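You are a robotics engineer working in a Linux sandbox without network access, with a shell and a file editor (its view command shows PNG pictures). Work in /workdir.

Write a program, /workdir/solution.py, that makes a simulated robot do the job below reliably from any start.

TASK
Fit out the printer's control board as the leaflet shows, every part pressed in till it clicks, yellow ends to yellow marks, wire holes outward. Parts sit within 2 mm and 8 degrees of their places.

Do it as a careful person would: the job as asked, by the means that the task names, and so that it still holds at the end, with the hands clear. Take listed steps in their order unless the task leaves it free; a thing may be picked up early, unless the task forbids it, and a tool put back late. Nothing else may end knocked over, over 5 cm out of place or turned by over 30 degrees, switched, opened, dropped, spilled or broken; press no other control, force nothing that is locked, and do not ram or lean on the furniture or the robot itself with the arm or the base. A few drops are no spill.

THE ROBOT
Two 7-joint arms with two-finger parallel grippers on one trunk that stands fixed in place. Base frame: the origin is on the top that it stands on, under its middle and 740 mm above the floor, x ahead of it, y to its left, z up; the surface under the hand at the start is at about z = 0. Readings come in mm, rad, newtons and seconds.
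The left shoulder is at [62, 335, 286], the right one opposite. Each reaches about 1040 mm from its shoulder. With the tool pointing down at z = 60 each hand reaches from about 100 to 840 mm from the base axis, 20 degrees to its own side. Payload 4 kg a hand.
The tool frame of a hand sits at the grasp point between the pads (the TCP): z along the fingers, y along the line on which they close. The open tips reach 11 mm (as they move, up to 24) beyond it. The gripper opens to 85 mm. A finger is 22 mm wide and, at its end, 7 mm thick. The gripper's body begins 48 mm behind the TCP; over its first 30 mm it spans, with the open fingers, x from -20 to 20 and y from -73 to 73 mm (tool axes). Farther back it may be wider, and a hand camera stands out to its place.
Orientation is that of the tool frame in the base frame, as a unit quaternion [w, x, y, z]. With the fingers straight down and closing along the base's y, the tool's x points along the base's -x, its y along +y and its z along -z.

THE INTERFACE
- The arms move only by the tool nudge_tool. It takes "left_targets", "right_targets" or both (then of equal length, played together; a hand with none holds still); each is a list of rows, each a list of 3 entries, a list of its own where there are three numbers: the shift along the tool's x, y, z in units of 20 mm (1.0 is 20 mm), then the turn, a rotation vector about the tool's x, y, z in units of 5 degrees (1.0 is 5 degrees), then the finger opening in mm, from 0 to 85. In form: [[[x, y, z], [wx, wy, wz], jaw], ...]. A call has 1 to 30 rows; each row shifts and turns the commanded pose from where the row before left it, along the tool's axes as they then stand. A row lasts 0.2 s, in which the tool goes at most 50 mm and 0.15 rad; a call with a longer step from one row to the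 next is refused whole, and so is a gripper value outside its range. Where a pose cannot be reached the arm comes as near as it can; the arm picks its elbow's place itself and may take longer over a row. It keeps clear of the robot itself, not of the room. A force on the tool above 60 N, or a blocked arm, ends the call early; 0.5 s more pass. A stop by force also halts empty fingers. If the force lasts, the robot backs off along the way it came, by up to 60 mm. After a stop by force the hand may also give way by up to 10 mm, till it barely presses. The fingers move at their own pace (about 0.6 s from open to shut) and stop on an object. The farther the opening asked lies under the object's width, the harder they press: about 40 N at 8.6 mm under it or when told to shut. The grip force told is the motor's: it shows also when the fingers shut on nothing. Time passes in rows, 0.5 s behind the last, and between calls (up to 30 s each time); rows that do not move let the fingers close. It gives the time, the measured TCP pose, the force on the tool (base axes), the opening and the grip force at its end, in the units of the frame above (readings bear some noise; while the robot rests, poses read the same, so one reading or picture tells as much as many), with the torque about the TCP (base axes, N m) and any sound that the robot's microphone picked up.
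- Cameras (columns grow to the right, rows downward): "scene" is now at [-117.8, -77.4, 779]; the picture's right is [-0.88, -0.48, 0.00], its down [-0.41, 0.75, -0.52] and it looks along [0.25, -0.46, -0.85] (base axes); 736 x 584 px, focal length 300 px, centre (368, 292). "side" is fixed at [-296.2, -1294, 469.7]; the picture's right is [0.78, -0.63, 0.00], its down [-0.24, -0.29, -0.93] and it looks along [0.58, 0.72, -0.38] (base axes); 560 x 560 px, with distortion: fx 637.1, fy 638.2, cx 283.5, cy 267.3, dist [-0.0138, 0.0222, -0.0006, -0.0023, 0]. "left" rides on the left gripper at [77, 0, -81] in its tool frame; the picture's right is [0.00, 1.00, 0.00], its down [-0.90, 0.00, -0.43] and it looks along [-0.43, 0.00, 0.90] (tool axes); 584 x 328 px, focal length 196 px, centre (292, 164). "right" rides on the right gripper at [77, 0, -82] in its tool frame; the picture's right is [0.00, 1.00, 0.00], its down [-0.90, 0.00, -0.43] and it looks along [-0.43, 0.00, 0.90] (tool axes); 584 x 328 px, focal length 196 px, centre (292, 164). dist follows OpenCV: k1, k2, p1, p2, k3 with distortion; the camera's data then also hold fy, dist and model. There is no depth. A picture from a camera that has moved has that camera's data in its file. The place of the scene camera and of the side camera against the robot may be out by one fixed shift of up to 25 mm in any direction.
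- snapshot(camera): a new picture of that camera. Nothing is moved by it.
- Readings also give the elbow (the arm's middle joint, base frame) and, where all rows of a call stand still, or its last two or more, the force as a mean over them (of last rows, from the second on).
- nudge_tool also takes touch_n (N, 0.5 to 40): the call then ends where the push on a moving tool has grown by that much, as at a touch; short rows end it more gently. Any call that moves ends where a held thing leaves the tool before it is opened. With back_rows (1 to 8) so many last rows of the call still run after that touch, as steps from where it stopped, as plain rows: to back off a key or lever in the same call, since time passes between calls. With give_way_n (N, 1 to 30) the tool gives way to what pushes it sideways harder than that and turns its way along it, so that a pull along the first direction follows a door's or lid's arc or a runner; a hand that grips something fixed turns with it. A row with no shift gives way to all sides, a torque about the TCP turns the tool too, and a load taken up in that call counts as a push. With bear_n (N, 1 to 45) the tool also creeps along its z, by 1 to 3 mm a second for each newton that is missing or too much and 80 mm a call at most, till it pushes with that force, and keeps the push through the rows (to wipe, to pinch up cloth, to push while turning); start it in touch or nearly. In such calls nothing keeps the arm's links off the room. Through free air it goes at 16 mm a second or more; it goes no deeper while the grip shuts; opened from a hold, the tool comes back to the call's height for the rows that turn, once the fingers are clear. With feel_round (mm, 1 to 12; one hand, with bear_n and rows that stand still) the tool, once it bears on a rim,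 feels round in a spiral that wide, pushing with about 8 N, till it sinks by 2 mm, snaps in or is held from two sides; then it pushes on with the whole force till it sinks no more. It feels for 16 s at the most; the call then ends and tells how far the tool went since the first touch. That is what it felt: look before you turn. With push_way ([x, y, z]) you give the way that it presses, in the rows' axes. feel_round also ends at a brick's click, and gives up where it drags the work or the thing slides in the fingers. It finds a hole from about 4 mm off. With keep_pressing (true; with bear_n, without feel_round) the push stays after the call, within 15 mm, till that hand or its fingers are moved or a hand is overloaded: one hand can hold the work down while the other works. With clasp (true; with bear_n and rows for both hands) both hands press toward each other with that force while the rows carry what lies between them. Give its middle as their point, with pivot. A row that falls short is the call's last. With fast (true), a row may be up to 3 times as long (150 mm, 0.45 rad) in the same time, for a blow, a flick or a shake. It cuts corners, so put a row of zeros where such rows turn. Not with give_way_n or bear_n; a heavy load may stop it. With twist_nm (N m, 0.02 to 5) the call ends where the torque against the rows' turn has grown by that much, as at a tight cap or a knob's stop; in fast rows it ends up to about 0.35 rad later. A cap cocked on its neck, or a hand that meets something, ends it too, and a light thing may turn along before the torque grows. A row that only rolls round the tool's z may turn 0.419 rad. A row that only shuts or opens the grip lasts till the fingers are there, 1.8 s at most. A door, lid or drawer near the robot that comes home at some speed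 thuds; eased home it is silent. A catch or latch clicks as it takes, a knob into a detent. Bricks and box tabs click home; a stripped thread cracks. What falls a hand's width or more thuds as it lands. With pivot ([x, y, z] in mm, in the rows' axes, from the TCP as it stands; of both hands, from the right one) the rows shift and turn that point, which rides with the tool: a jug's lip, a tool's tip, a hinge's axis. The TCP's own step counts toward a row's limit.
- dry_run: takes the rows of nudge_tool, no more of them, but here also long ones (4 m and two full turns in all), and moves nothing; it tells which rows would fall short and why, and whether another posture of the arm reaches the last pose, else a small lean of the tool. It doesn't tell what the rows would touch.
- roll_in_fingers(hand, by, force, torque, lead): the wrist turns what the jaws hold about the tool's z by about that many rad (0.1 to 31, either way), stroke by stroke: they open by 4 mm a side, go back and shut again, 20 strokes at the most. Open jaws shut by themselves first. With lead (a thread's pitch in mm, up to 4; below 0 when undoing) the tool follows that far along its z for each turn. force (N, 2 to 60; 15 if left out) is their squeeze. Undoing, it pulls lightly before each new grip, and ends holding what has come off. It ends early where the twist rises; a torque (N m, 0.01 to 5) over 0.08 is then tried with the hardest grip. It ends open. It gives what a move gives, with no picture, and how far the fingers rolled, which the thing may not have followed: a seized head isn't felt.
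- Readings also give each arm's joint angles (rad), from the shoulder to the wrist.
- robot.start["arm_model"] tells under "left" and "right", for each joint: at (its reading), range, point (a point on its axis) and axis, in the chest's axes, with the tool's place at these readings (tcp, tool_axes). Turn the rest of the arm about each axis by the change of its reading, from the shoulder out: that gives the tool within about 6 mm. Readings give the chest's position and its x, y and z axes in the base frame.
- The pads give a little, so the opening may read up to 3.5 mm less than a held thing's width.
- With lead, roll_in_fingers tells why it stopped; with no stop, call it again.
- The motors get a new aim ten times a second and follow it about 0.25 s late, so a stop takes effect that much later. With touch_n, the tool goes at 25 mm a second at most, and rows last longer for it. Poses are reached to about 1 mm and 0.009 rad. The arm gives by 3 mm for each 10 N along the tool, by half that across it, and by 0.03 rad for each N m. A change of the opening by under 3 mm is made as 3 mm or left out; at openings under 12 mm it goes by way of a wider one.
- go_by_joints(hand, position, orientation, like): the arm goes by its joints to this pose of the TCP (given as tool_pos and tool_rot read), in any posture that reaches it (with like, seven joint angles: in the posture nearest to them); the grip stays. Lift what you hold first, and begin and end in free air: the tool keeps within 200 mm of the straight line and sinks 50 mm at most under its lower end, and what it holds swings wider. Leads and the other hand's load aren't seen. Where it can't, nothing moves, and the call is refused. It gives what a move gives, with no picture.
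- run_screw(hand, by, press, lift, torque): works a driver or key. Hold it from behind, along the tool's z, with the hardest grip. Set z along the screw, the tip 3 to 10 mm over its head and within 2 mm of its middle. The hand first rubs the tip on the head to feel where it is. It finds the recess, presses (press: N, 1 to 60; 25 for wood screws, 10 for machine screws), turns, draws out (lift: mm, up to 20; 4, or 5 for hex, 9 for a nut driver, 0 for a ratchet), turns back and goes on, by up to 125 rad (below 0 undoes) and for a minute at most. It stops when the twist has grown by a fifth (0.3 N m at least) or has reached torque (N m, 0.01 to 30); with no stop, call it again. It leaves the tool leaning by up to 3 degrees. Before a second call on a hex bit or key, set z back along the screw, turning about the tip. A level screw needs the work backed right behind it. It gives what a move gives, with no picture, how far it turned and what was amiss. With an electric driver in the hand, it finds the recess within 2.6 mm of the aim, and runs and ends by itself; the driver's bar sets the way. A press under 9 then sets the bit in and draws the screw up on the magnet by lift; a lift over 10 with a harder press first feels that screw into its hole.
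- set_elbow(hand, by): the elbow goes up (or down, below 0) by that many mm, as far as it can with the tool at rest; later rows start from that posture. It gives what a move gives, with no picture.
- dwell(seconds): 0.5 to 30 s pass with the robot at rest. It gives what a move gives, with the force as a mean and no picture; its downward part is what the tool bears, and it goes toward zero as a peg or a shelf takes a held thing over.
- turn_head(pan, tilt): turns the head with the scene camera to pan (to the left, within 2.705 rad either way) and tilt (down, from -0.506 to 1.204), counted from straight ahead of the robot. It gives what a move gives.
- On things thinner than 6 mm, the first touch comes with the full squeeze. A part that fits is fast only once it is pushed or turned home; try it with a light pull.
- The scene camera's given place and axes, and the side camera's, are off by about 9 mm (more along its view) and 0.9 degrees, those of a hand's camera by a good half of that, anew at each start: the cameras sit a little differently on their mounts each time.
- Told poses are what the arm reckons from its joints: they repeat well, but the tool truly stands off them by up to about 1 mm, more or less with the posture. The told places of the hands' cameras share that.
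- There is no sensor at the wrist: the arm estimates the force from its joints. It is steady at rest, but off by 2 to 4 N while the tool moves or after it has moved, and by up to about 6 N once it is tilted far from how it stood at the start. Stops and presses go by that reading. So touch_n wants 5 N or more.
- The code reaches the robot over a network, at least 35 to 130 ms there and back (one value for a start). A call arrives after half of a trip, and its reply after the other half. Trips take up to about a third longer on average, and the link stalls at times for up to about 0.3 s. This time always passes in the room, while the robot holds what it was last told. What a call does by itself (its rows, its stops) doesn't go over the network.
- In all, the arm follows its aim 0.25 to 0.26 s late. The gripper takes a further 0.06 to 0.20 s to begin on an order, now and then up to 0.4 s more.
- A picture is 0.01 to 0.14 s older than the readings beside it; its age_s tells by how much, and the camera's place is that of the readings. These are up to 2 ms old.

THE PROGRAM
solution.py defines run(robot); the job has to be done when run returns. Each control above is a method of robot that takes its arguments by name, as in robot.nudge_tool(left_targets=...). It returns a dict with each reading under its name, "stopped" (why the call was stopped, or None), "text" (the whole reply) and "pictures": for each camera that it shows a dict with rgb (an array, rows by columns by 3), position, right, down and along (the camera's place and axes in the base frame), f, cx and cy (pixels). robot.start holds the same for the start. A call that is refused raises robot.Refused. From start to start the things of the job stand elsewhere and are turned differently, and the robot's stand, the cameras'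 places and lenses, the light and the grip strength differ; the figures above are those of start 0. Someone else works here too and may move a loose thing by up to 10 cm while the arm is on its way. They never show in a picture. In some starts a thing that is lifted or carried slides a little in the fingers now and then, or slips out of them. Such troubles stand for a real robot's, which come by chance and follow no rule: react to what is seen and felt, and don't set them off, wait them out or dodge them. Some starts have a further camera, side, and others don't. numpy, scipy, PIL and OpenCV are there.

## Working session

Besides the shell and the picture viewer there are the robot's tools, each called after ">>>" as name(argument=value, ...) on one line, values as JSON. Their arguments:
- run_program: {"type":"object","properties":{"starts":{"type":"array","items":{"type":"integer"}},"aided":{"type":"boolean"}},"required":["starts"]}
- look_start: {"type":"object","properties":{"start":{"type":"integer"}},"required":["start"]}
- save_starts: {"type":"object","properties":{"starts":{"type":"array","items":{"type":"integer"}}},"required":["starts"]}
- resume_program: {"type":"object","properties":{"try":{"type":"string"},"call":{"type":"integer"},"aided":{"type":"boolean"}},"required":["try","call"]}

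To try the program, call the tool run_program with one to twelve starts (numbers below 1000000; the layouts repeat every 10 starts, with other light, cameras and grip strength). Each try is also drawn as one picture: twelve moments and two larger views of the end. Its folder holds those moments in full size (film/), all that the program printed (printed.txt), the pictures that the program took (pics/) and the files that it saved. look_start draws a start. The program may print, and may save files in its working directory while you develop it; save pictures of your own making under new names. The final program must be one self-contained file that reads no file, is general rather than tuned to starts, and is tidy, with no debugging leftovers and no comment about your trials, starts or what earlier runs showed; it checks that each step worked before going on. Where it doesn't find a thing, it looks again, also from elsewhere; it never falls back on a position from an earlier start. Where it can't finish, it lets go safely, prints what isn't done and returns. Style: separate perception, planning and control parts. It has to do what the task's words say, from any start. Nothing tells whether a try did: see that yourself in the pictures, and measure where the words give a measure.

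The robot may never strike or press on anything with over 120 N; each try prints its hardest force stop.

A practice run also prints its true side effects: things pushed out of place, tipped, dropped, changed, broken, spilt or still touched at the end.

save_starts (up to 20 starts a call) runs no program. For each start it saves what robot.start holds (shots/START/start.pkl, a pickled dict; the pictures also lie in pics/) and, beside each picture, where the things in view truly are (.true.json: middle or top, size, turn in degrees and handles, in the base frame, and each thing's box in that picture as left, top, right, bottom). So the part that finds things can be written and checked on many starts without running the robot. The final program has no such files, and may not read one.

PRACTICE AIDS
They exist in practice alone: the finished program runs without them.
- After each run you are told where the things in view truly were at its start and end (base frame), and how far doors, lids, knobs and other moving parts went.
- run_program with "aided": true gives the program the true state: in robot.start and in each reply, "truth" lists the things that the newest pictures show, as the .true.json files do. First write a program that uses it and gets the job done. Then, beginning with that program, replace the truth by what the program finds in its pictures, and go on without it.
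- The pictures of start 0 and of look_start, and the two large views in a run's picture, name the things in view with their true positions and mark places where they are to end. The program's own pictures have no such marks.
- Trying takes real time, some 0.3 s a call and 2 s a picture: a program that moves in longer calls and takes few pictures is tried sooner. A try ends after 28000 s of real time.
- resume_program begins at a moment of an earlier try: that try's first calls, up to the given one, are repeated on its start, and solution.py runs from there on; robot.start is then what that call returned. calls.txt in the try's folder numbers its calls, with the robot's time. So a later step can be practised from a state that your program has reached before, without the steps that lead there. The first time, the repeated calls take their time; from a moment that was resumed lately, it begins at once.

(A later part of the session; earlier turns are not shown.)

```bash
cd /workdir; sed -n '1322,1346p' runs/018_start11/log.txt | cut -c1-170; grep -n "" runs/018_start11/calls.txt | sed -n '1034,1044p' | cut -c1-420; grep -c REFUSED runs/018*/log.txt; grep -h REFUSED runs/018*/log.txt | sort | uniq -c
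```

```text
    #1027 1997 nu16 l [ 331.9 -325.8  119.5] F [-0.8 -2.7  1. ] g 19.2    swing<_check_hold
   view 231 _read_hold<_check_hold
  HAND d159_hand 231 [ 1.7  0.   1.3  0.1 -2.3 -0.1] expl -0.07 0.1s TRUE plug-in relay d[ 0.  -2.6  1.3] yaw90.0 tilt0
    #1029 1998 nu1 l [ 332.5 -301.2  120. ] F [-1.2 -2.4 -0.1] g 19.2    _check_hold<_insert
   view 232 _read_hold<_check_hold
  HAND d160_hand 232 [ 1.7  0.   1.3  0.1 -2.1 -0.1] expl -0.17 0.1s TRUE plug-in relay d[ 0.4 -2.6  1.1] yaw90.0 tilt0
    #1031 2000 go l [ 415.8 -354.6  224. ] F [-1.5 -2.1  1.7] g 19.2    swing<_check_hold
    #1032 2004 go l [ 448.7 -446.4  199.3] F [-1.7  0.2  1.2] g 19.2    swing<_check_hold
    #1033 2009 go l [ 335.7 -481.6  123.2] F [-0.1 -2.2  0.5] g 19.2    swing<_check_hold
    #1034 2010 nu2 l [ 335.6 -482.    72.2] F [-1.4 -1.4  0.8] g 19.2    _check_hold<_insert
   view 233 _read_hold<_check_hold
  HAND d161_hand 233 [-1.4  0.  -1.  -0.1 -0.8  0. ] expl 0.35 0.1s TRUE plug-in relay d[-0.   0.8 -1.5] yaw-163.0 tilt90
    #1036 2011 nu2 l [ 335.6 -482.4  122.9] F [ 1.1 -1.9  0.5] g 19.2    _aim<_insert
    REFUSED go_by_joints it found no way there; nothing moved
    #1038 2015 nu16 l [ 349.4 -572.1  314. ] F [-1.6 -1.8  0.4] g 19.2    swing<_aim
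    REFUSED go_by_joints it found no way there; nothing moved
    #1040 2019 nu16 l [ 189.7 -542.4  128.9] F [-1.8  0.   1.1] g 19.2    swing<_aim
    #1041 2020 nu1 l [ 190.4 -545.    92.5] F [-0.7 -2.4  2. ] g 19.2    _aim<_insert
    #1042 2021 nu1 l [ 188.2 -544.   119.2] F [-0.3 -1.2  0.3] g 19.2    _lay_down<_put_back
    #1043 2025 go l [ 264.5 -580.7  265.7] F [-2.2 -1.1  0.8] g 19.2    swing<_lay_down
    REFUSED go_by_joints it found no way there; nothing moved
    #1045 2029 nu16 l [ 335.9 -482.   124.3] F [-0.9 -0.9  0.6] g 19.2    swing<_lay_down
    #1046 2030 nu2 l [ 336.6 -482.7   52.4] F [-0.9 -2.   1.6] g 19.2    _lay_down<_put_back
   view 234 _read_hold<_lay_down
  HAND d162_hand 234 [ -7.6   0.  -11.9   0.  -54.5  -0.1] expl 0.75 0.1s TRUE plug-in relay d[-0.4  1.  -3.3] yaw166.0 tilt90
1034:1034 2015.2 s nudge_tool
1035:1035 2019.3 s nudge_tool
1036:1036 2020.2 s nudge_tool
1037:1037 2021.2 s nudge_tool
1038:1038 2025.3 s go_by_joints
1039:1039 2029.3 s nudge_tool
1040:1040 2030.3 s nudge_tool
1041:1041 2030.5 s snapshot
1042:1042 2033.2 s nudge_tool
1043:1043 2034.5 s nudge_tool
1044:1044 2036.1 s nudge_tool
runs/018_start10/log.txt:1
runs/018_start11/log.txt:8
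runs/018_start12/log.txt:1
runs/018_start13/log.txt:2
runs/018_start14/log.txt:2
runs/018_start15/log.txt:14
runs/018_start16/log.txt:10
runs/018_start17/log.txt:2
runs/018_start18/log.txt:0
runs/018_start19/log.txt:0
     40     REFUSED go_by_joints it found no way there; nothing moved
```

```bash
cd /workdir; wc src/*; cat build.sh; cat dev/hook.py; cat dev/extra.py
```

```text
    83    318   2454 src/a_base.py
   115    665   5170 src/b_shapes.py
   198   1299   9421 src/b_things.py
   243   1451  12001 src/c_fit.py
    71    491   3449 src/d_camera.py
   213   1390  10977 src/e_scene.py
   336   2462  18287 src/e_things.py
   354   2439  18548 src/f_plan.py
   124    656   5570 src/g_grasp.py
   403   2364  20441 src/g_moves.py
   101    699   5683 src/g_views.py
   223    962   9536 src/h_control.py
   297   1707  16042 src/i_scout.py
   346   1584  15899 src/j_work.py
  3107  18487 153478 total
#!/bin/bash
# build.sh [dev]
cd /workdir; cat src/*.py > solution.py
if [ "$1" = dev ]; then echo -e "\n\nexec(open('/workdir/dev/hook.py').read())" >> solution.py; fi
python3 -m py_compile solution.py && wc -l solution.py
import time,sys,traceback,builtins,resource
exec(open('/workdir/dev/store.py').read())
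np.set_printoptions(precision=1,suppress=True,linewidth=200)
_F=open('log.txt','w');_T0=time.time();_S={'v':0,'d':0,'calls':0,'truth':None,'t':0}
DEG=np.r_[1,1,1,57.3,57.3,57.3]
def L(*a): builtins.print(*a,file=_F,flush=True)
def print(*a):
    L('!!!',*a);_S['n']=_S.get('n',0)+1
    if str(a[0]).startswith(('Not fit','All parts','Stopped','real','Traceback')) or 'Error' in str(a[0]): builtins.print(*[str(x)[-400:] for x in a],flush=True)
def D(name,o):
    _S['d']+=1;n=f'd{_S["d"]:03d}_{name}';dump(n+'.pkl',o);return n
def _vn(v):
    e=_RGB.get(id(v.rgb));return e[0] if e else -1
def _who():
    f=sys._getframe(2);o=[]
    while f and len(o)<2:
        n=f.f_code.co_name
        if n not in('g','look','_look','run_rows','follow','line','_call','w','_go_by_joints','_travel','go','_go'): o.append(n)
        f=f.f_back
    return '<'.join(o)
def _truth(p):
    if not _S['truth']: return ''
    t=min(_S['truth'],key=lambda t:np.linalg.norm(np.array(t['centre'])-p));return f"TRUE {t['name']} d{np.array(t['centre'])-p} yaw{t.get('yaw')} tilt{t.get('tilt')}"
class _Robot:
    def __init__(s,r): s.r=r;s.start=r.start;s.Refused=r.Refused
    def __getattr__(s,name):
        def g(**kw):
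            _S['calls']+=1
            try: r=getattr(s.r,name)(**kw)
            except s.r.Refused as e: L('    REFUSED',name,str(e)[:200]);raise
            if name=='snapshot': _S['truth']=r.get('truth');_S['pic']=r['pictures'][kw['camera']]['rgb'];return r
            h=kw.get('hand') or ('left' if 'left_targets' in kw else 'right');rows=kw.get(h+'_targets',[]);_S['t']=r['t']
            opt={k:v for k,v in kw.items() if k in('touch_n','bear_n','feel_round')}
            odd={k:v for k,v in r.items() if k not in('pictures','text','truth','t','stopped','stops so far') and not k.startswith(('left','right','chest','head'))}
            L(f'    #{_S["calls"]} {r["t"]:.0f} {name[:2]}{len(rows) or ""} {h[0]}',np.array(r[h+'_tool_pos']),'F',np.array(r[h+'_wrist_force']),'g',r[h+'_finger_gap'],opt or '',r['stopped'] or '',odd or '',_who())
            return r
        return g
def wrap(owner,name,after):
    f=owner[name] if isinstance(owner,dict) else getattr(owner,name)
    def w(*a,**k):
        t=time.process_time();r=f(*a,**k);after(r,time.process_time()-t,*a,**k);return r
    if isinstance(owner,dict): owner[name]=w
    else: setattr(owner,name,w)
def _look(v,t,arm,balls):
    _S['v']+=1;_RGB[id(v.rgb)]=(_S['v'],weakref.ref(v.rgb));tag=_who()
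    pickle.dump({**v.__dict__,'rgb':cv2.imencode('.png',_S['pic'])[1],'grey':arm.camera.grey,'free':np.packbits(v.free>0),'truth':_S['truth'],'tag':tag},open(f'v{_S["v"]:03d}.pkl','wb'))
    L(f'   view {_S["v"]} {tag}')
wrap(Arm,'look',_look)
G=globals()
wrap(G,'calibrate',lambda r,t,*a:L('  CAL',D('cal',(a,r)),untwist(inverse(CAMERA_MOUNT)@r[0])*DEG,'board',untwist(r[1])*DEG,r[2],f'{t:.1f}s'))
def _rec(R,t,blobs,kinds,levels,leaning,scenery):
    c=apply(R[0].pose,R[0].kind.middle)
    L('  REC',D('rec',((blobs,kinds,levels,leaning,scenery),R)),[_vn(b.view) for b in blobs],'lean'*leaning,c,'up',R[0].pose[2,:3],[(r.kind.name[:8],round(float(r.explained),2),round(r.cost)) for r in R],f'{t:.1f}s',_truth(c))
wrap(G,'recognise',_rec)
def _con(r,t,kind,at,v,scenery):
    c=apply(r.pose,kind.middle);L('  CONF',D('conf',((kind,at,v,scenery),r)),_vn(v),c-apply(at,kind.middle),f'{apart(at,r.pose)[1]:.1f}deg expl {r.explained:.2f}',_truth(c))
wrap(G,'confirm',_con)
def _hand(r,t,kind,handle,held,v):
    d=np.r_[apply(r.pose,kind.middle)-apply(held,kind.middle),untwist(r.pose@inverse(held))[3:]]*DEG
    L('  HAND',D('hand',((kind,handle,held,v),r)),_vn(v),d,f'expl {r.explained:.2f} {t:.1f}s',_truth(apply(v.tool@held,kind.middle)))
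wrap(G,'read_in_hand',_hand)
def _seat(r,t,kind,goal,V,scenery):
    p,O=r;L('  SEAT',D('seat',((kind,goal,V,scenery),r)),kind.name[:8],[_vn(v) for v in V],f'expl {p.explained:.2f}',[(*np.round(apart(goal@shift(kind.middle),o.pose@shift(kind.middle)),1).tolist(),round(float(o.cost/p.cost),2)) for o in O],f'{t:.1f}s',_truth(apply(goal,kind.middle)))
wrap(G,'read_in_seat',_seat)
wrap(G,'hole_evidence',lambda r,t,k,at,v:L('   HOLES',_vn(v),round(r,2)))
wrap(G,'locate_board',lambda r,t,s,b,v,p:L('  BOARD',_vn(v),untwist(inverse(b@shift(p))@r@shift(p))*DEG,f'{t:.1f}s'))
def _mv(m,t,P):
    n=D('plan',(P.bench,P.motions,P.hand_costs,P.part,P.seat,m))
    if m is None: return L(' MOVE none',n,P.kind.name,P.part.centre,f'{t:.1f}s')
    L(' MOVE',n,P.seat.label,P.kind.name,P.part.centre,m.hand,f'h{P.kind.handles.index(m.grasp.handle)} tilt {tilt_of(m.start@m.grasp.tool):.0f}>{tilt_of(m.end@m.grasp.tool):.0f} cost {m.cost:.1f}',np.array(m.grasp.margins),'SEAT' if m.seat else m.end[:2,3],f'{t:.1f}s','pad',apply(inverse(m.grasp.tool),m.grasp.handle.middle))
wrap(MovePlanner,'next_move',_mv);wrap(MovePlanner,'move_aside',_mv)
def _plan(r,t,m,tool,q,goal):
    if r is None: L('  NOWAY',D('way',(m,tool,q,goal)),f'{t:.1f}s')
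wrap(Motion,'plan',_plan)
def _sur(r,t,s):
    L(' SURVEY',D('sur',(s.bench,s.top)),[h[:2,3] for h in s.bench.holders])
    for p in s.bench.parts: k=max(p.likeness,key=p.likeness.get);L('     ',p.centre,p.size,k.name,round(p.likeness[k],2))
wrap(Scout,'survey',_sur)
wrap(Scout,'lose',lambda r,t,s,p:L('  LOST',p.centre))
_press=Arm.press
def press(s,*a,**k):
    t0=s.tool;r=_press(s,*a,**k);L('  PRESS',s.tool[:3,3]-t0[:3,3],f'{apart(t0,s.tool)[1]:.1f}deg',r.get('heard'),r['stopped']);return r
Arm.press=press
if os.path.exists('/workdir/dev/extra.py'): exec(open('/workdir/dev/extra.py').read())
_run=run
def run(robot):
    try: _run(_Robot(robot))
    except Exception: print(traceback.format_exc()[-900:])
    print(f'real {_S.get("n",1)-1} troubles {time.time()-_T0:.0f}s cpu {time.process_time():.0f}s sim {_S["t"]:.0f}s views {_S["v"]} calls {_S["calls"]} mem {resource.getrusage(0).ru_maxrss//1024}')
wrap(Handling,'_offset',lambda r,t,s,g:L('   depth',np.round(r[1],1),'at',untwist(inverse(g)@s.arm.tool@s.held)*DEG))
_rel=Handling._release
def _r(s,o,about=None):
    if about is not None: L('   final',untwist(inverse(about)@s.arm.tool@s.held)*DEG,'open',o)
    _rel(s,o,about)
Handling._release=_r
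wrap(G,'way_up',lambda r,t,*a:len(r)>1 and L('   WAYUP',r[0],f'{t:.1f}s'))
LIMIT=3000
_nm=Job._next_move
def _n(s,seat):
    if time.time()-_T0>LIMIT: raise RuntimeError('time limit')
    if s.spent[seat]>13: s.spent[seat]=99
    _nm(s,seat)
Job._next_move=_n
```

```bash
cd /workdir; cat src/j_work*
```

```text
# ======================================================================================
# Control: picking, laying down and pressing in
# ======================================================================================

PROBE_FORCE, FEEL_FORCE, PRESS_FORCES = 15.0, 18.0, (34.0, 34.0, 40.0)


def clicked(reply):
    return 'snap' in str(reply.get('heard'))


class Handling:
    """Carries out one move of one part; here with a rough hold, after which the part has to be read anew."""

    def __init__(self, crew, scout, part, move):
        self.crew, self.scout, self.bench = crew, scout, crew.bench
        self.part, self.move, self.kind, self.handle = part, move, part.kind, move.grasp.handle
        self.arm = crew.arms[move.hand]
        self.picked_at = None

    def carry_out(self):
        try:
            self._reach()
            self._take()
            self._bring()
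        except MISHAPS:
            if self.arm.load is not None:
                with contextlib.suppress(Dropped):
                    self._put_back()
            if self.part not in self.bench.parts:
                self.scout.lost_at += [self.picked_at[:3, 3], self.arm.tool[:3, 3]]
            raise

    def _go(self, tool):
        self.crew.go(self.arm.hand, tool)

    def _reach(self):
        """Brings the open fingers to just before the part."""
        if not self.scout.calibrate(self.arm.hand):
            raise Trouble(f'the {self.arm.hand} camera could not be brought over the board')
        self.crew.park(other_hand(self.arm.hand))
        self.arm.open_to(self.handle.width + 2 * self.move.opening)
        self._go(hover_over(self.part.pose @ self.move.grasp.tool))

    def _get_round(self):
        tool = self.part.pose @ self.move.grasp.tool
        steps = ((3, 26), (2, 20), (1, 14), (0.5, 9), (0, 5), (0, 2), (0, 0))
        if self.arm.feel_along([shift(0, 0, up) @ tool @ shift(0, 0, -back) for up, back in steps], 11) > 3.5:
            self._let_go_where_it_lies('the fingers did not get round')

    def _take(self):
        self._get_round()
        self.arm.grip(0)
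        if self.arm.gap < 3:
            self._let_go_where_it_lies('the fingers closed beside')
        self._lift(np.array([(*apply(inverse(self.arm.tool), self.part.centre), 18)]))

    def _lift(self, load):
        self.bench.parts.remove(self.part)
        self.arm.load, self.picked_at = load, self.arm.tool
        for way in way_up(self.part, self.bench.clutter()):
            self.arm.line(shift(way) @ self.arm.tool, 10)

    def _let_go_where_it_lies(self, why):
        self.arm.open_to(max(self.arm.gap, self.handle.width + 2 * self.move.opening))
        self.arm.draw_back(hover_over(self.arm.tool))
        self.part.forget()
        raise Trouble(f'{why} the {self.part.name}')

    def _bring(self):
        self._lay_down(self.move.end @ inverse(self.move.start) @ self.picked_at, 0.0)

    def _lay_down(self, tool, floor):
        """Lowers the hand to about this pose, till the part rests at the floor's height, and lets go."""
        self._go(shift(0, 0, 25) @ tool)
        self._lower(tool)
        self.part.pose = tool @ inverse(self.picked_at) @ self.part.pose
        self.bench.parts.append(self.part)
        self._release(self.move.opening)
        self.part.forget()

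    def _lower(self, tool):
        self.arm.feel_along([shift(0, 0, z) @ tool for z in (17, 13, 10, 7, 4.5, 2.5, 1, 0, -0.5)], 10)

    def _put_back(self):
        """Lays the part down where it was taken, or failing that right under the hand."""
        try:
            self._lay_down(self.picked_at, self.part.hull[:, 2].min())
        except NoWay:
            self.arm.line(shift(0, 0, 12 - self.arm.tool[2, 3]) @ self.arm.tool, 6, touch_n=9)
            self._release(PICK_OPENING)
        self.part.forget()

    def _release(self, opening, about=None):
        """Opens the fingers and draws them back; if a pose is given, from evenly round a part that stands there."""
        arm = self.arm
        arm.open_to(max(12.0, self.handle.width + 2 * opening))
        aside = 0 if about is None else apply(inverse(arm.tool) @ about, self.handle.middle)[1]
        if abs(aside) > 0.8:
            arm.line(arm.tool @ shift(0, np.clip(aside, -2.5, 2.5), 0))
        arm.draw_back(hover_over(arm.tool))


class FineHandling(Handling):
    """A move by one of the part's handles, in which its pose is kept track of: to a new rest, or into its seat."""

    held = None

    def _look(self):
        return self.crew.look(self.arm.hand)

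    def _tool_for(self, at, height=0.0):
        """The tool pose that has the held part so high over a pose."""
        return shift(0, 0, height) @ at @ inverse(self.held)

    def _confirm(self, least):
        """Refines the lying part's pose from a new view."""
        reading = confirm(self.kind, self.part.pose, self._look(), self.bench.scenery(self.part))
        if reading.explained < least or not same_pose(self.kind, reading.pose, self.part.pose, 4, 10):
            return False
        self.part.pose = reading.pose
        return True

    def _take(self):
        arm, part = self.arm, self.part
        if not self._confirm(0.2):
            part.forget()
            raise Trouble(f'the {self.kind.name} no longer lies as it was seen')
        self._get_round()
        self._confirm(0.2)
        tool = part.pose @ self.move.grasp.tool
        if apart(arm.tool, tool)[0] > 0.7 and not arm.readings['stopped']:
            arm.line(tool, 2, touch_n=10)
        self.held = self._squared(inverse(arm.tool) @ part.pose)
        arm.grip(self.handle.width)
        if not -3.6 < arm.gap - self.handle.width < 1.8:
            self._let_go_where_it_lies('the fingers did not close rightly on')
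        self._lift(placed(self.kind.balls(), self.held))

    def _squared(self, held):
        """The part's pose in the tool once the pads have closed on its handle."""
        middle, axis = apply(held, self.handle.middle), held[:3, self.handle.axis]
        square = pose(Rotation.align_vectors([np.sign(axis[1]) * EY], [axis])[0].as_matrix())
        return shift(middle * (1, 0, 1)) @ square @ shift(-middle) @ held

    def _read_hold(self):
        """Looks how the part sits in the fingers; tells whether it was seen there."""
        reading = read_in_hand(self.kind, self.handle, self.held, self._look())
        if reading.explained > GOOD_READING:
            self.held, self.arm.load = reading.pose, placed(self.kind.balls(), reading.pose)
        return reading.explained > GOOD_READING

    def _bring(self):
        if self.move.seat:
            self._insert()
        else:
            self._lay_down(self._tool_for(self.move.end), 0.0)

    def _lay_down(self, tool, floor):
        self._go(shift(0, 0, 25) @ tool)
        if not self.kind.pale:
            self._read_hold()
        self._lower(shift(0, 0, max(floor - apply(tool @ self.held, self.kind.hull)[:, 2].min(), -0.8)) @ tool)
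        flat = resting(self.kind, self.arm.tool @ self.held, [0.0], 15)
        self.part.pose = self.arm.tool @ self.held if flat is None else flat
        self.bench.parts.append(self.part)
        self._release(self.move.opening)
        if flat is None or not self.part.sure or not self._confirm(GOOD_READING):
            self.part.forget()

    def _insert(self):
        arm = self.arm
        self._check_hold()
        goal = self._aim()
        free = arm.force
        home = self._press_home(goal, min(len(self.part.failures), 2))
        arm.ease(free)
        if not home:
            arm.draw_back(shift(0, 0, 32) @ arm.tool)
            raise Trouble(f'the {self.kind.name} did not click in')
        opening = release_opening(arm.tool, self.handle.width, self.bench.clutter())
        self.part.pose, self.part.seat, self.part.checked = self.move.end, self.move.seat, False
        self.bench.parts.append(self.part)
        self._release(opening, goal)

    def _check_hold(self):
        """Shows the held part to the camera against plain ground, and makes sure that it can still be seated so."""
        arm, middle = self.arm, apply(self.held, self.kind.middle)
        poses = (tool for ground in self.bench.backdrops(self.kind) for tool in itertools.islice(
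            showing_poses(self.crew.motion(arm.hand), arm.camera.mount, self._tool_for(self.move.end, 60), middle, ground), 0, 8, 4))
        for tool in poses:
            with contextlib.suppress(NoWay):
                self._go(tool)
                if self._read_hold():
                    break
        if not has_room(self._tool_for(self.move.end), self.handle.width, self.bench.clutter(), -1.0):
            raise Trouble(f'the {self.kind.name} has slid too far in the fingers')

    def _aim(self):
        """Brings the part to just over its seat, as the camera shows the board; gives the seat's pose."""
        arm, travel, board = self.arm, self.kind.travel, self.bench.board
        in_board, goal = inverse(board) @ self.move.end, self.move.end
        self._go(self._tool_for(goal, travel + 24))
        for heights in ((19, 14, 10, 7), (5,)):
            view = self._look()
            view = without(view, Solids.of(self.kind.shape, view.tool @ self.held).corners(), 4)
            goal = locate_board(self.bench.board_shape(), board, view, np.array(self.move.seat.place)) @ in_board
            arm.feel_along([self._tool_for(goal, travel + z) for z in heights], 11)
        for z in (3.2, 1.5):
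            if not arm.readings['stopped']:
                arm.line(self._tool_for(goal, travel + z), touch_n=11)
        return goal

    def _offset(self, goal):
        """How far the part is beside its seat, and how far its pins are in."""
        x, y, z = (inverse(goal) @ self.arm.tool @ self.held)[:3, 3]
        return np.hypot(x, y), self.kind.travel - z

    def _press_home(self, goal, attempt):
        """Presses lightly, feels for the holes if the pins stand on the rim, and presses hard only once they are in."""
        arm = self.arm
        if self._offset(goal)[1] < -3.5:
            return False
        if clicked(arm.press(PROBE_FORCE, 4)):
            return True
        aside, depth = self._offset(goal)
        if aside < 3 and -2.5 < depth < 1.7 and clicked(arm.press(FEEL_FORCE, 3, feel_round=2 + 0.5 * attempt)):
            return True
        aside, depth = self._offset(goal)
        if aside > 1.9 + 0.5 * attempt or not 1.3 - 0.4 * attempt < depth < self.kind.travel + 3:
            return False
        return clicked(arm.press(PRESS_FORCES[attempt], max(self.kind.travel - depth, 1)))


# ======================================================================================
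# The job
# ======================================================================================

class Job:
    """Fills the board's seats in the leaflet's order."""

    PATIENCE = 24

    def __init__(self, robot):
        self.bench = Bench(stepped_block(OPEN_ZONE[1] + 5, -2000, 2000))
        self.crew = Crew(robot, self.bench)
        self.scout = Scout(self.crew, self.bench, robot.start['pictures']['scene'])
        self.spent = dict.fromkeys(leaflet_seats(), 0)

    def work(self):
        self.scout.survey()
        shoulder = self.crew.arms[self.scout.main].chain.shoulder
        order = sorted(self.spent, key=lambda seat: (seat.step, abs(apply(self.bench.board, seat.place)[1] - shoulder[1])))
        self.spent = dict.fromkeys(order, 0)
        while seat := self._next_seat():
            self.spent[seat] += 1
            try:
                self._next_move(seat)
            except MISHAPS as trouble:
                print(f'{seat.label}: {trouble}')
                self.spent[seat] += self.PATIENCE // 2 if isinstance(trouble, NotFound) else 2

    def _next_seat(self):
        """The first open seat, once the finished steps have been looked over; all of them if a part was heard to pop out."""
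        popped, self.crew.sounds[:] = 'pop' in ''.join(self.crew.sounds), []
        for part in self.bench.seated():
            part.checked &= not popped
        while True:
            seat = next((seat for seat, spent in self.spent.items() if spent < self.PATIENCE and not self.bench.is_filled(seat)), None)
            due = [part for part in self.bench.seated() if not part.checked and (popped or not seat or part.seat.step != seat.step)]
            if not due:
                return seat
            self.scout.check_seats([part for part in due if part.seat.step == due[0].seat.step])

    def _planner(self, planner, part, *more):
        motions = {hand: self.crew.motion(hand, True) for hand in HANDS}
        costs = {hand: np.inf if hand in self.scout.blind else 1.2 * (hand != self.scout.main) + (not arm.camera.calibrated)
                 for hand, arm in self.crew.arms.items()}
        return planner(self.bench, motions, costs, part, *more)

    def _next_move(self, seat):
        part, goal = self.scout.find(seat.kind), self.bench.board @ seat.pose
        if part.kind and same_pose(seat.kind, part.pose, goal, 1.2, 5):
            part.pose, part.seat, part.checked = goal, seat, False
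            return
        part, move = self._choose_move(part, seat)
        try:
            (Handling if move.rough else FineHandling)(self.crew, self.scout, part, move).carry_out()
        except MISHAPS:
            part.failures.append(move)
            raise

    def _choose_move(self, part, seat):
        """The part's next move; if it offers no hold, that of a neighbour that may be in its way."""
        def gap(other):
            return other.solids().clearance(np.r_[part.centre, 0], 999)[()]
        neighbours = sorted((other for other in self.bench.loose() if other is not part and gap(other) < 110), key=gap)
        move = self._own_move(part, seat, False)
        for other in neighbours[:3]:
            if not move and not other.checked and other in self.bench.parts:
                self.scout.inspect(other)
        move = move or part in self.bench.parts and self._own_move(part, seat, True)
        if move:
            return part, move
        for other in neighbours:
            if other.kind and other.checked and other in self.bench.parts:
                move = self._planner(MovePlanner, other, next(own for own in self.spent if own.kind is other.kind)).move_aside()
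                if move:
                    return other, move
        part.forget()
        part.failures.append(None)
        raise Trouble(f'no grasp was found for the {seat.kind.name}')

    def _own_move(self, part, seat, or_rough):
        """A move by a handle; a rough one first where the part is hard to read or to take where it lies."""
        def fine():
            return self._planner(MovePlanner, part, seat).next_move() if part.kind is seat.kind else None

        def rough():
            return None if part.long else self._planner(ShiftPlanner, part).next_move()
        failed_here = sum(move is not None and apart(move.start, part.pose)[0] < 20 for move in part.failures)
        cramped = self.bench.clutter(part).clearance(np.r_[part.centre, 0])[()] < 25
        if not part.kind or failed_here % 3 == 2 or (cramped and not part.sure and not failed_here):
            return rough() or fine()
        return fine() or (rough() if or_rough else None)

    def finish(self):
        """Takes both hands clear and tells what is left undone."""
        self.crew.parked.clear()
        for hand in HANDS:
            with contextlib.suppress(*MISHAPS):
                self.crew.park(hand)
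        undone = [f'{seat.label} ({seat.kind.name})' for seat in self.spent if not self.bench.is_filled(seat)]
        print('Not fitted: ' + ', '.join(undone) if undone else 'All parts are fitted.')


def run(robot):
    job = Job(robot)
    try:
        job.work()
    except MISHAPS as trouble:
        print(f'Stopped: {trouble}')
    finally:
        job.finish()
```

```bash
cd /workdir; cat src/h_control*; cat src/i_scout*
```

```text
# ======================================================================================
# Control: moving an arm
# ======================================================================================

class Trouble(Exception):
    """A step did not go as planned."""


class NoWay(Trouble):
    """An arm did not get to a pose."""


class NotFound(Trouble):
    """A part was looked for in vain."""


class Dropped(Trouble):
    """A held part left the fingers."""


MISHAPS = (Trouble, ValueError, cv2.error)


class Arm:
    """One arm: its readings, its camera and its plain moves.

    Rows count from the commanded pose, round which the measured one scatters; `aim` is the estimate of it.
    """

    def __init__(self, robot, readings, sounds, hand):
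        self.robot, self.readings, self.sounds, self.hand = robot, readings, sounds, hand
        self.chain = Chain(robot.start['arm_model'][hand], np.array(readings['chest position']))
        self.aim, self.jaw = self.tool, min(85.0, self.gap)
        self.load = self.held_gap = None
        self.camera = HandCamera(hand)
        self.reading_offsets = []

    def _reading(self, name):
        return np.array(self.readings[f'{self.hand}_{name}'], float)

    @property
    def tool(self):
        w, x, y, z = self._reading('tool_rot')
        return pose(Rotation.from_quat([x, y, z, w]).as_matrix(), self._reading('tool_pos'))

    @property
    def joints(self):
        return self._reading('joint angles')

    @property
    def gap(self):
        return float(self._reading('finger_gap'))

    @property
    def force(self):
        return self._reading('wrist_force')

    def balls(self):
        """The whole arm as balls."""
        hand = hand_balls(self.gap)
        links = self.chain.link_balls(self.chain.forward(self.joints)[0])[0]
        return np.vstack([self.chain.column, links, placed(hand[hand[:, 3] > 7], self.tool)])

    def _call(self, control, **arguments):
        try:
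            reply = getattr(self.robot, control)(**arguments)
        except self.robot.Refused as refusal:
            raise NoWay(f'{control} was refused: {refusal}') from None
        self.readings.update(reply)
        self.aim = self.tool
        self.sounds.append(str(reply.get('heard') or ''))
        if self.load is not None and self.gap < min(self.held_gap - 1.8, self.jaw + 2.5):
            self.load = None
            raise Dropped(f'the {self.hand} hand lost its part')
        return reply

    def run_rows(self, steps, **options):
        """Steps are poses, each relative to the one before."""
        rows = [[(v[:3] / 20).tolist(), (np.degrees(v[3:]) / 5).tolist(), float(self.jaw)] for v in map(untwist, steps)]
        aim = functools.reduce(np.matmul, steps, self.aim)
        reply = self._call('nudge_tool', **{f'{self.hand}_targets': rows}, **options)
        if not reply['stopped'] and 'bear_n' not in options and max(apart(aim, self.tool)) < 1.6:
            self.aim = blend(aim, self.tool, 0.4)
        return reply

    def follow(self, tools, **options):
        """Goes through the poses, one row each."""
        for i in range(0, len(tools), 30):
            part = [self.aim, *tools[i:i + 30]]
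            reply = self.run_rows([inverse(a) @ b for a, b in zip(part, part[1:])], **options)
            if reply['stopped']:
                break
        return reply

    def line(self, goal, step=45.0, **options):
        return self.follow(straight(self.tool, goal, step), **options)

    def feel_along(self, tools, force):
        """Goes through the poses up to a touch, which counts once it is felt twice. Gives the way that is left."""
        stopped = self.follow(tools, touch_n=force)['stopped']
        if stopped and apart(self.tool, tools[-1])[0] > 1.5:
            nearest = np.argmin([apart(self.tool, tool)[0] for tool in tools])
            self.line(blend(self.tool, tools[0], min(1, 2 / (apart(self.tool, tools[0])[0] + 0.1))))
            self.follow(tools[nearest:], touch_n=force)
        return apart(self.tool, tools[-1])[0]

    def swing(self, postures):
        """Goes through the postures by the joints, in steps short enough to be taken straight."""
        for goal in postures:
            for q in self.chain.split(self.joints, goal):
                reply = self._go_by_joints(q)
                if reply['stopped'] or np.abs(self.joints - q).max() > 0.45 or apart(self.tool, self.chain.forward(q)[2][0])[0] > 25:
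                    raise Trouble(f'the {self.hand} arm did not get to its posture: {reply["stopped"]}')

    def _go_by_joints(self, q):
        """Where the robot refuses this, the tool is led along the same way row by row."""
        tools = self.chain.forward(np.linspace(self.joints, q, 9)[1:])[2]
        x, y, z, w = Rotation.from_matrix(tools[-1, :3, :3]).as_quat().tolist()
        try:
            return self._call('go_by_joints', hand=self.hand, position=tools[-1, :3, 3].tolist(),
                              orientation=[w, x, y, z], like=q.tolist())
        except NoWay:
            return self.follow([tool for a, b in zip([self.tool, *tools], tools) for tool in straight(a, b)])

    def open_to(self, gap):
        self.jaw, self.load = float(np.clip(gap, 0, 85)), None
        for _ in range(2):
            if abs(self.gap - self.jaw) > 1.5:
                self.run_rows([np.eye(4)] * 2)

    def grip(self, width):
        self.jaw = max(0.0, width - 10.0)
        self.run_rows([np.eye(4)] * 3)
        self.held_gap = self.gap

    def press(self, force, travel, **options):
        """Pushes down over about so many mm; the push is slanted against the way that the arm gives."""
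        way = -unit(travel * EZ + self.chain.give(self.joints) @ EZ * max(force - self.force[2], 0))
        return self.run_rows([np.eye(4)] * 4, bear_n=force, push_way=(way @ self.tool[:3, :3]).tolist(), **options)

    def ease(self, free):
        """Takes back the push that a press has left. `free` is the force that is read in free air."""
        for _ in range(3):
            if np.linalg.norm(self.force - free) > 6:
                self.line(shift(0.85 * self.chain.give(self.joints) @ (self.force - free)) @ self.tool, 10)

    def draw_back(self, goal):
        """Goes slowly to a pose out of touch, also where the commanded pose lay off the measured one."""
        for _ in range(3):
            if apart(self.tool, goal)[0] > 3:
                self.line(goal, 8)

    def look(self, robot_balls):
        """A new picture; the camera's told pose is the finer reading of where the hand is."""
        picture = self.robot.snapshot(camera=self.hand)['pictures'][self.hand]
        left, _, right = np.linalg.svd(np.c_[picture['right'], picture['down'], picture['along']])
        tool = pose(left @ right, picture['position']) @ inverse(CAMERA_MOUNT)
        self.reading_offsets.append(self.tool[:3, 3] - tool[:3, 3])
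        tool = shift(np.median(self.reading_offsets, axis=0)) @ tool
        return self.camera.view(picture, tool, self.gap, robot_balls)


def other_hand(hand):
    return HANDS[hand == HANDS[0]]


class Crew:
    """Both arms. One works while the other waits out on its own side."""

    def __init__(self, robot, bench):
        readings = dict(robot.start)
        self.bench, self.sounds = bench, []
        self.arms = {hand: Arm(robot, readings, self.sounds, hand) for hand in HANDS}
        self.parked = set()

    def motion(self, hand, foreseen=False):
        """The planner for one arm; if `foreseen`, with the other arm taken to be out of the way."""
        arm, other = self.arms[hand], self.arms[other_hand(hand)]
        balls = other.chain.column if foreseen and other.hand not in self.parked else other.balls()
        return Motion(arm.chain, self.bench.furniture, self.bench.clutter(), np.vstack([balls, HEAD_POST]), arm.gap, arm.load)

    def look(self, hand):
        return self.arms[hand].look(np.vstack([self.arms[hand].chain.column, self.arms[other_hand(hand)].balls(), HEAD_POST]))

    def go(self, hand, goal):
        self.park(other_hand(hand))
        self.parked.discard(hand)
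        self._travel(hand, goal)

    def park(self, hand):
        if hand in self.parked:
            return
        arm = self.arms[hand]
        side = np.sign(arm.chain.shoulder[1])
        poses = [shift(170, side * 740, 380) @ tool_pointing(azimuth, 0) for azimuth in range(0, 360, 90)]
        motion = self.motion(hand)
        for goal in sorted(poses, key=lambda at: apart(at, arm.tool)[1] / 90 + motion.awkwardness(at))[:3]:
            with contextlib.suppress(NoWay):
                self._travel(hand, goal)
                break
        self.parked.add(hand)

    def _travel(self, hand, goal):
        arm, trouble = self.arms[hand], None
        for _ in range(3):
            legs = self.motion(hand).plan(arm.tool, arm.joints, goal)
            if legs is None:
                break
            try:
                for how, way in legs:
                    if how == 'swing':
                        arm.swing(way)
                    elif max(apart(arm.tool, way)) > 0.5 and arm.line(way)['stopped']:
                        raise Trouble(f'the {hand} arm was stopped: {arm.readings["stopped"]}')
            except Dropped:
                raise
            except Trouble as stop:
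                trouble = stop
            if max(apart(arm.tool, goal)) < 3:
                return
        raise NoWay(f'the {hand} hand found no way to {goal[:3, 3].round()}' + (f' ({trouble})' if trouble else ''))


# ======================================================================================
# Control: looking over the bench
# ======================================================================================

STRIP = 200.0


class Scout:
    """Leads the hand cameras over the bench and keeps the account of what lies there."""

    def __init__(self, crew, bench, head_picture):
        self.crew, self.bench, self.top = crew, bench, TopMap()
        eye, along = np.array(head_picture['position']), np.array(head_picture['along'])
        self.middle = float(np.clip(eye[1] - along[1] * eye[2] / min(along[2], -0.3), -700, 700))
        self.main = 'right' if self.middle < 0 else 'left'
        self.lost_at, self.blind = [], set()

    def survey(self):
        """Finds the board, the holders, the furniture and the parts that show from above."""
        hand, bench, strips = self.main, self.bench, {}
        self.crew.arms[hand].open_to(85)
        ways = np.sign(self.middle - self.crew.arms[hand].tool[1, 3]) * np.array([-2, -1, 0, 1, 2, 3, 4, 5, -3, -4, -5])
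        for count, y in enumerate(self.middle + STRIP * ways):
            strips[y] = self._overhead(hand, 240, y, 330) if abs(y) < 1050 else None
            if count >= 4 and strips[y] or count == 4:
                bench.board = find_board([view for view in strips.values() if view])
                if bench.board is not None:
                    break
        else:
            raise Trouble('the board was not found')
        self.middle = bench.board[1, 3]
        for y in np.r_[min(strips) - STRIP * np.arange(1, 4), max(strips) + STRIP * np.arange(1, 4)]:
            if abs(y - self.middle) < WORK_SPAN + 40:
                strips[y] = self._overhead(hand, 240, y, 330)
        if not self.calibrate(hand):
            raise Trouble(f'the {hand} camera could not be brought over the board')
        views = [self.crew.arms[hand].camera.revised(view) for view in strips.values() if view]
        bench.holders, bench.furniture = find_holders(views), Solids()
        for view in views:
            self.note(view)
        bench.furniture = self.top.furniture(replace(bench, parts=[part for part in bench.parts if part.long]).clutter())
        bench.parts = [part for part in bench.parts if self._in_work_area(part.centre)]

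    def calibrate(self, hand):
        """Finds out, from views of the board, how a hand's camera sits on its mount. Tells whether that is known."""
        bench, camera = self.bench, self.crew.arms[hand].camera
        if camera.calibrated or hand in self.blind:
            return camera.calibrated
        first = not self.crew.arms[other_hand(hand)].camera.calibrated
        views = list(itertools.islice(self._views(hand, bench.board[:3, 3], 175, WIDE_RAYS, by_turn=True), 6))
        if len(views) < 2:
            self.blind.add(hand)
            return False
        for _ in range(4):
            before = camera.mount
            camera.mount, board, camera.blur = calibrate(bench.board_shape(), views, bench.board, 20 if first else 1)
            bench.board = board if first else bench.board
            views = [camera.revised(view) for view in views]
            if max(apart(before, camera.mount)) < 1:
                break
        camera.calibrated = True
        return True

    def _overhead(self, hand, x, y, height):
        arm = self.crew.arms[hand]
        for tool in itertools.islice(overhead_poses(self.crew.motion(hand, True), arm.camera.mount, arm.tool, x, y, height), 3):
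            with contextlib.suppress(NoWay):
                self.crew.go(hand, tool)
                return self.crew.look(hand)
        return None

    def _views(self, hand, target, depth, rays, part=None, by_turn=False):
        """Views of a point from ever new sides; of a part whose pose is known, toward its telling side."""
        arm = self.crew.arms[hand]
        arm.open_to(85)
        vantages = Vantages(self.crew.motion(hand, True), arm.camera.mount,
                            self.bench.clutter(part) + self.bench.furniture, target, depth, rays)
        for _ in range(14):
            facing = part.pose[:3, 0 if part.kind in TERMINALS else 2] if part and part.kind else None
            tool = vantages.next(arm.tool, by_turn, facing)
            if tool is None:
                return
            try:
                self.crew.go(hand, tool)
            except NoWay:
                vantages.taken.pop()
            else:
                yield self.crew.look(hand)

    def _any_views(self, target, depth, rays, part=None):
        """Views by the main hand, and where that has none by the other."""
        for hand in (self.main, other_hand(self.main)):
            if self.calibrate(hand):
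                yield from self._views(hand, target, depth, rays, part)

    def _in_work_area(self, point):
        return (OPEN_ZONE[0] - 30 < point[0] < 560 and abs(point[1] - self.middle) < WORK_SPAN + 40
                and self.bench.furniture.clearance(np.r_[point, 0])[()] > -5)

    def _trued_up(self, view, point):
        place = apply(inverse(self.bench.board), point) * (1, 1, 0)
        return trued_up(view, self.bench.board_shape(), self.bench.board, place)

    def note(self, view, strays=False):
        """Enters the parts that a view shows anew and strikes out those that are gone.

        Gives the view's blobs; with `strays` also those on the board, which are not entered.
        """
        bench, bare = self.bench, bare_top(view)
        self.top.add(view, bare)
        bench.spots = self.top.spots(self.middle)
        eye = view.camera[:3, 3]
        blobs = find_blobs(view, bare, bench.holders, bench.board_shape(), bench.board, strays)
        blobs = [blob for blob in blobs if self._in_work_area(blob.pose[:3, 3]) and unit(eye - blob.pose[:3, 3])[2] > 0.5]
        plain = bare | is_pink(view.rgb)
        for part in bench.loose():
            corners = part.solids().corners()
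            mask = cover(view, corners)
            own = [blob for blob in blobs if blob.share_in(mask) > 0.3]
            if not own and view.shows(corners.reshape(-1, 3)).all() and plain[mask].mean() > 0.95:
                self.lose(part)
                continue
            nearest = min(own, key=lambda blob: np.linalg.norm(blob.pose[:3, 3] - part.centre), default=None)
            if nearest and not part.kind and not part.checked and nearest.whole and nearest.distance < part.distance - 20:
                part.take(nearest)
        self._enter([blob for blob in blobs if blob.pose[2, 3] < BOARD_HEIGHT], view)
        return blobs

    def _enter(self, blobs, view):
        known = cover(view, [corners for part in self.bench.loose() for corners in part.solids().corners()], 3)
        self.bench.parts += [Part().take(blob) for blob in blobs if blob.share_in(known) < 0.3]

    def lose(self, part):
        if part in self.bench.parts:
            self.bench.parts.remove(part)
            self.lost_at.append(part.centre)

    def inspect(self, part):
        """Reads the kind and pose of a part, and of those close to it, from near by."""
        part.forget()
        bench, seen, part.checked = self.bench, [], False
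        stray = bench.beside_board(part.centre, 0) and not part.long
        rays = WIDE_RAYS + ((-0.45, -0.35), (0.45, -0.35)) if part.long else NEAR_RAYS
        for view in self._any_views(part.centre, 165 if part.long else 105, rays, part):
            seen.append(self.note(self._trued_up(view, part.centre) if stray else view, stray))
            if part not in bench.parts:
                return
            if len(seen) in (3, 5, 7) and (self._read(part, seen) or len(seen) == (7 if part.kind else 5)):
                break
        else:
            self._read(part, seen)
        part.checked = True
        if part.kind is None and (part.centre[2] > BOARD_HEIGHT or len(self._blobs_of(part, seen)) < 2):
            bench.parts.remove(part)
        for other in bench.loose():
            if other in bench.parts and not other.kind and not other.checked and other.solids().clearance(np.r_[part.centre, 0], 99)[()] < 45:
                other.checked = self._read(other, seen)

    @staticmethod
    def _blobs_of(part, seen):
        def off(blob):
            sight = unit(blob.pose[:3, 3] - blob.view.camera[:3, 3])
            return np.linalg.norm(np.cross(blob.pose[:3, 3] - part.centre, sight))
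        nearest = [min(blobs, key=off) for blobs in seen if blobs]
        return sorted((blob for blob in nearest if off(blob) < (70 if part.long else 18)), key=lambda blob: not blob.whole)

    def _read(self, part, seen):
        """Sets the part's kind and pose if the views allow; tells whether they leave no doubt."""
        bench, blobs = self.bench, self._blobs_of(part, seen)
        if len(blobs) < 2:
            return False
        likeness = {kind: np.mean([blob.likeness(kind) for blob in blobs]) for kind in KINDS}
        kinds = [kind for kind in KINDS if likeness[kind] > max(0.4, max(likeness.values()) - 0.25)]
        kinds = [BRIDGE] if BRIDGE in kinds else kinds
        if not kinds:
            return False
        leaning = bool(bench.clutter(part).clearance(np.r_[crossing(blobs), 0])[()] < 15) and not part.long
        levels = [0.0] + [HOLDER.high[0, 2], BOARD_HEIGHT + PLATE.high[0, 2], BOARD_HEIGHT] * leaning
        readings = recognise(blobs, kinds, levels, leaning, bench.scenery(part))
        if readings[0].explained < GOOD_READING and not leaning and not part.long:
            readings = sorted(readings + recognise(blobs, kinds, levels, True, bench.scenery(part)), key=lambda reading: reading.cost)
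        best = readings[0]
        if best.explained < FAIR_READING:
            return False
        part.kind, part.pose, part.likeness = best.kind, best.pose, likeness
        alike, sure = [best.pose], best.explained > GOOD_READING and len(blobs) > 2
        if best.kind in TERMINALS:
            alike.append(best.pose @ turn(EZ, 180))
            evidence = sum(hole_evidence(best.kind, best.pose, blob.view) for blob in blobs)
            part.pose, sure = alike[evidence < 0], sure and abs(evidence) > 0.8
        rivals = [r for r in readings if r.kind is not best.kind or not any(same_pose(best.kind, r.pose, at) for at in alike)]
        part.sure = sure and all(r.cost > 1.04 * best.cost for r in rivals)
        bench.parts = [other for other in bench.parts if other is part or other.seat or not part.fills_place_of(other)]
        return part.sure

    def find(self, kind):
        """A loose part of this kind whose pose is known; failing that, an unread one that looks like it."""
        searches = self._searches(kind)
        for _ in range(90):
            ready = [part for part in self.bench.loose() if part.checked and part.kind is kind]
            likely = [part for part in self.bench.loose() if not part.checked and (
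                part.kind is kind if part.kind else part.likeness[kind] > max(0.45, max(part.likeness.values()) - 0.2))]
            unread = [part for part in self.bench.loose() if not part.kind and not part.long
                      and part.likeness[kind] > max(0.75, max(part.likeness.values()) - 0.1)
                      and sum(move is None or move.rough for move in part.failures) < 3]
            least = min((len(part.failures) for part in likely), default=np.inf)
            if any(len(part.failures) <= least + 1 for part in ready):
                return min(reversed(ready), key=lambda part: len(part.failures))
            if likely:
                self.inspect(max(likely, key=lambda part: part.likeness[kind] - len(part.failures)))
            elif unread:
                return unread[0]
            elif not next(searches, False):
                break
        raise NotFound(f'no {kind.name} was found')

    def _searches(self, kind):
        """Ever wider looks for a part that is missing."""
        while self.lost_at:
            point = np.r_[self.lost_at.pop()[:2], 10]
            for view in itertools.islice(self._any_views(point, 220, WIDE_RAYS), 2):
                self.note(view)
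                yield True
            if self.bench.beside_board(point, 40):
                yield from self._search_board(kind)
        yield from self._search_gaps()
        for part in self.bench.loose():
            part.distance = np.inf
        for y in self.middle + 150 * np.array([0, -1, -2, -3, 1, 2, 3]):
            view = self._overhead(self.main, 220, y, 250)
            if view:
                self.note(view)
                yield True
        yield from self._search_board(kind)
        yield from self._search_edges()
        for part in sorted(self.bench.loose(), key=lambda part: -part.likeness[kind] - 0.5 * (part.kind is None))[:4]:
            self.inspect(part)
            yield True

    def _search_gaps(self):
        """Looks where the top has not been seen bare."""
        tried = [arm.chain.column[0] for arm in self.crew.arms.values()] + [HEAD_POST[0]]
        for _ in range(10):
            cells = self.top.unexplained(self.middle, self.bench.clutter() + self.bench.furniture)
            cells = cells[ball_gaps(np.c_[cells, np.zeros(len(cells))][:, None], np.array(tried)) > 8]
            if not len(cells):
                return
            tried.append(np.r_[cells[np.abs(cells[:, 1] - self.middle).argmin()], 30])
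            for view in itertools.islice(self._any_views(tried[-1][:3], 190, WIDE_RAYS), 1):
                self.note(view)
                yield True

    def _search_board(self, kind):
        """Looks for a part that lies on the board."""
        for y in (-50, 50):
            middle = apply(self.bench.board, (0, y, 0))
            for view in itertools.islice(self._any_views(middle, 150, WIDE_RAYS), 2):
                view = self._trued_up(view, middle)
                self._enter([blob for blob in self.note(view, True) if blob.likeness(kind) > 0.65], view)
                yield True

    def _search_edges(self):
        """Looks round the board from near by."""
        for x, y in ((-85, -70), (-85, 70), (0, 120), (85, 70), (85, -70), (0, -120)):
            target = apply(self.bench.board, (x, y, 8 - BOARD_HEIGHT))
            for view in itertools.islice(self._any_views(target, 140, WIDE_RAYS), 2):
                self.note(view)
                yield True

    def check_seats(self, parts):
        """Looks whether these parts sit rightly in their seats; one that doesn't counts as loose again."""
        middle = np.mean([part.centre for part in parts], axis=0)
        spread = max(np.linalg.norm(part.centre - middle) + part.kind.body.radius for part in parts)
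        views = list(itertools.islice(self._any_views(middle, 95 + 0.7 * spread, WIDE_RAYS, parts[0]), 2))
        for part in parts:
            part.checked = True
            if not self._sits(part, views):
                near = itertools.islice(self._any_views(part.centre, 165 if part.long else 100, NEAR_RAYS, part), 3)
                if not self._sits(part, list(near), True):
                    print(f'{part.seat.label}: the {part.kind.name} does not sit rightly')
                    part.forget()

    def _sits(self, part, views, if_unclear=False):
        views = [self._trued_up(view, part.centre) for view in views if view.shows(part.centre[None]).all()]
        if not views:
            return if_unclear
        planned, others = read_in_seat(part.kind, part.pose, views, self.bench.scenery(part))
        off = [r for r in others if not same_pose(part.kind, r.pose, part.pose, 1.8, 7)]
        if part.kind in TERMINALS:
            off = [r for r in off if r.pose[:3, 0] @ part.pose[:3, 0] > 0]
            if sum(hole_evidence(part.kind, part.pose, view) for view in views) < (-0.8 if if_unclear else 0.5):
                return False
        if if_unclear:
            return planned.explained > 0.15 and all(r.cost > 0.8 * planned.cost for r in off)
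        return planned.explained > FAIR_READING and all(r.cost > 0.92 * planned.cost for r in off)
```

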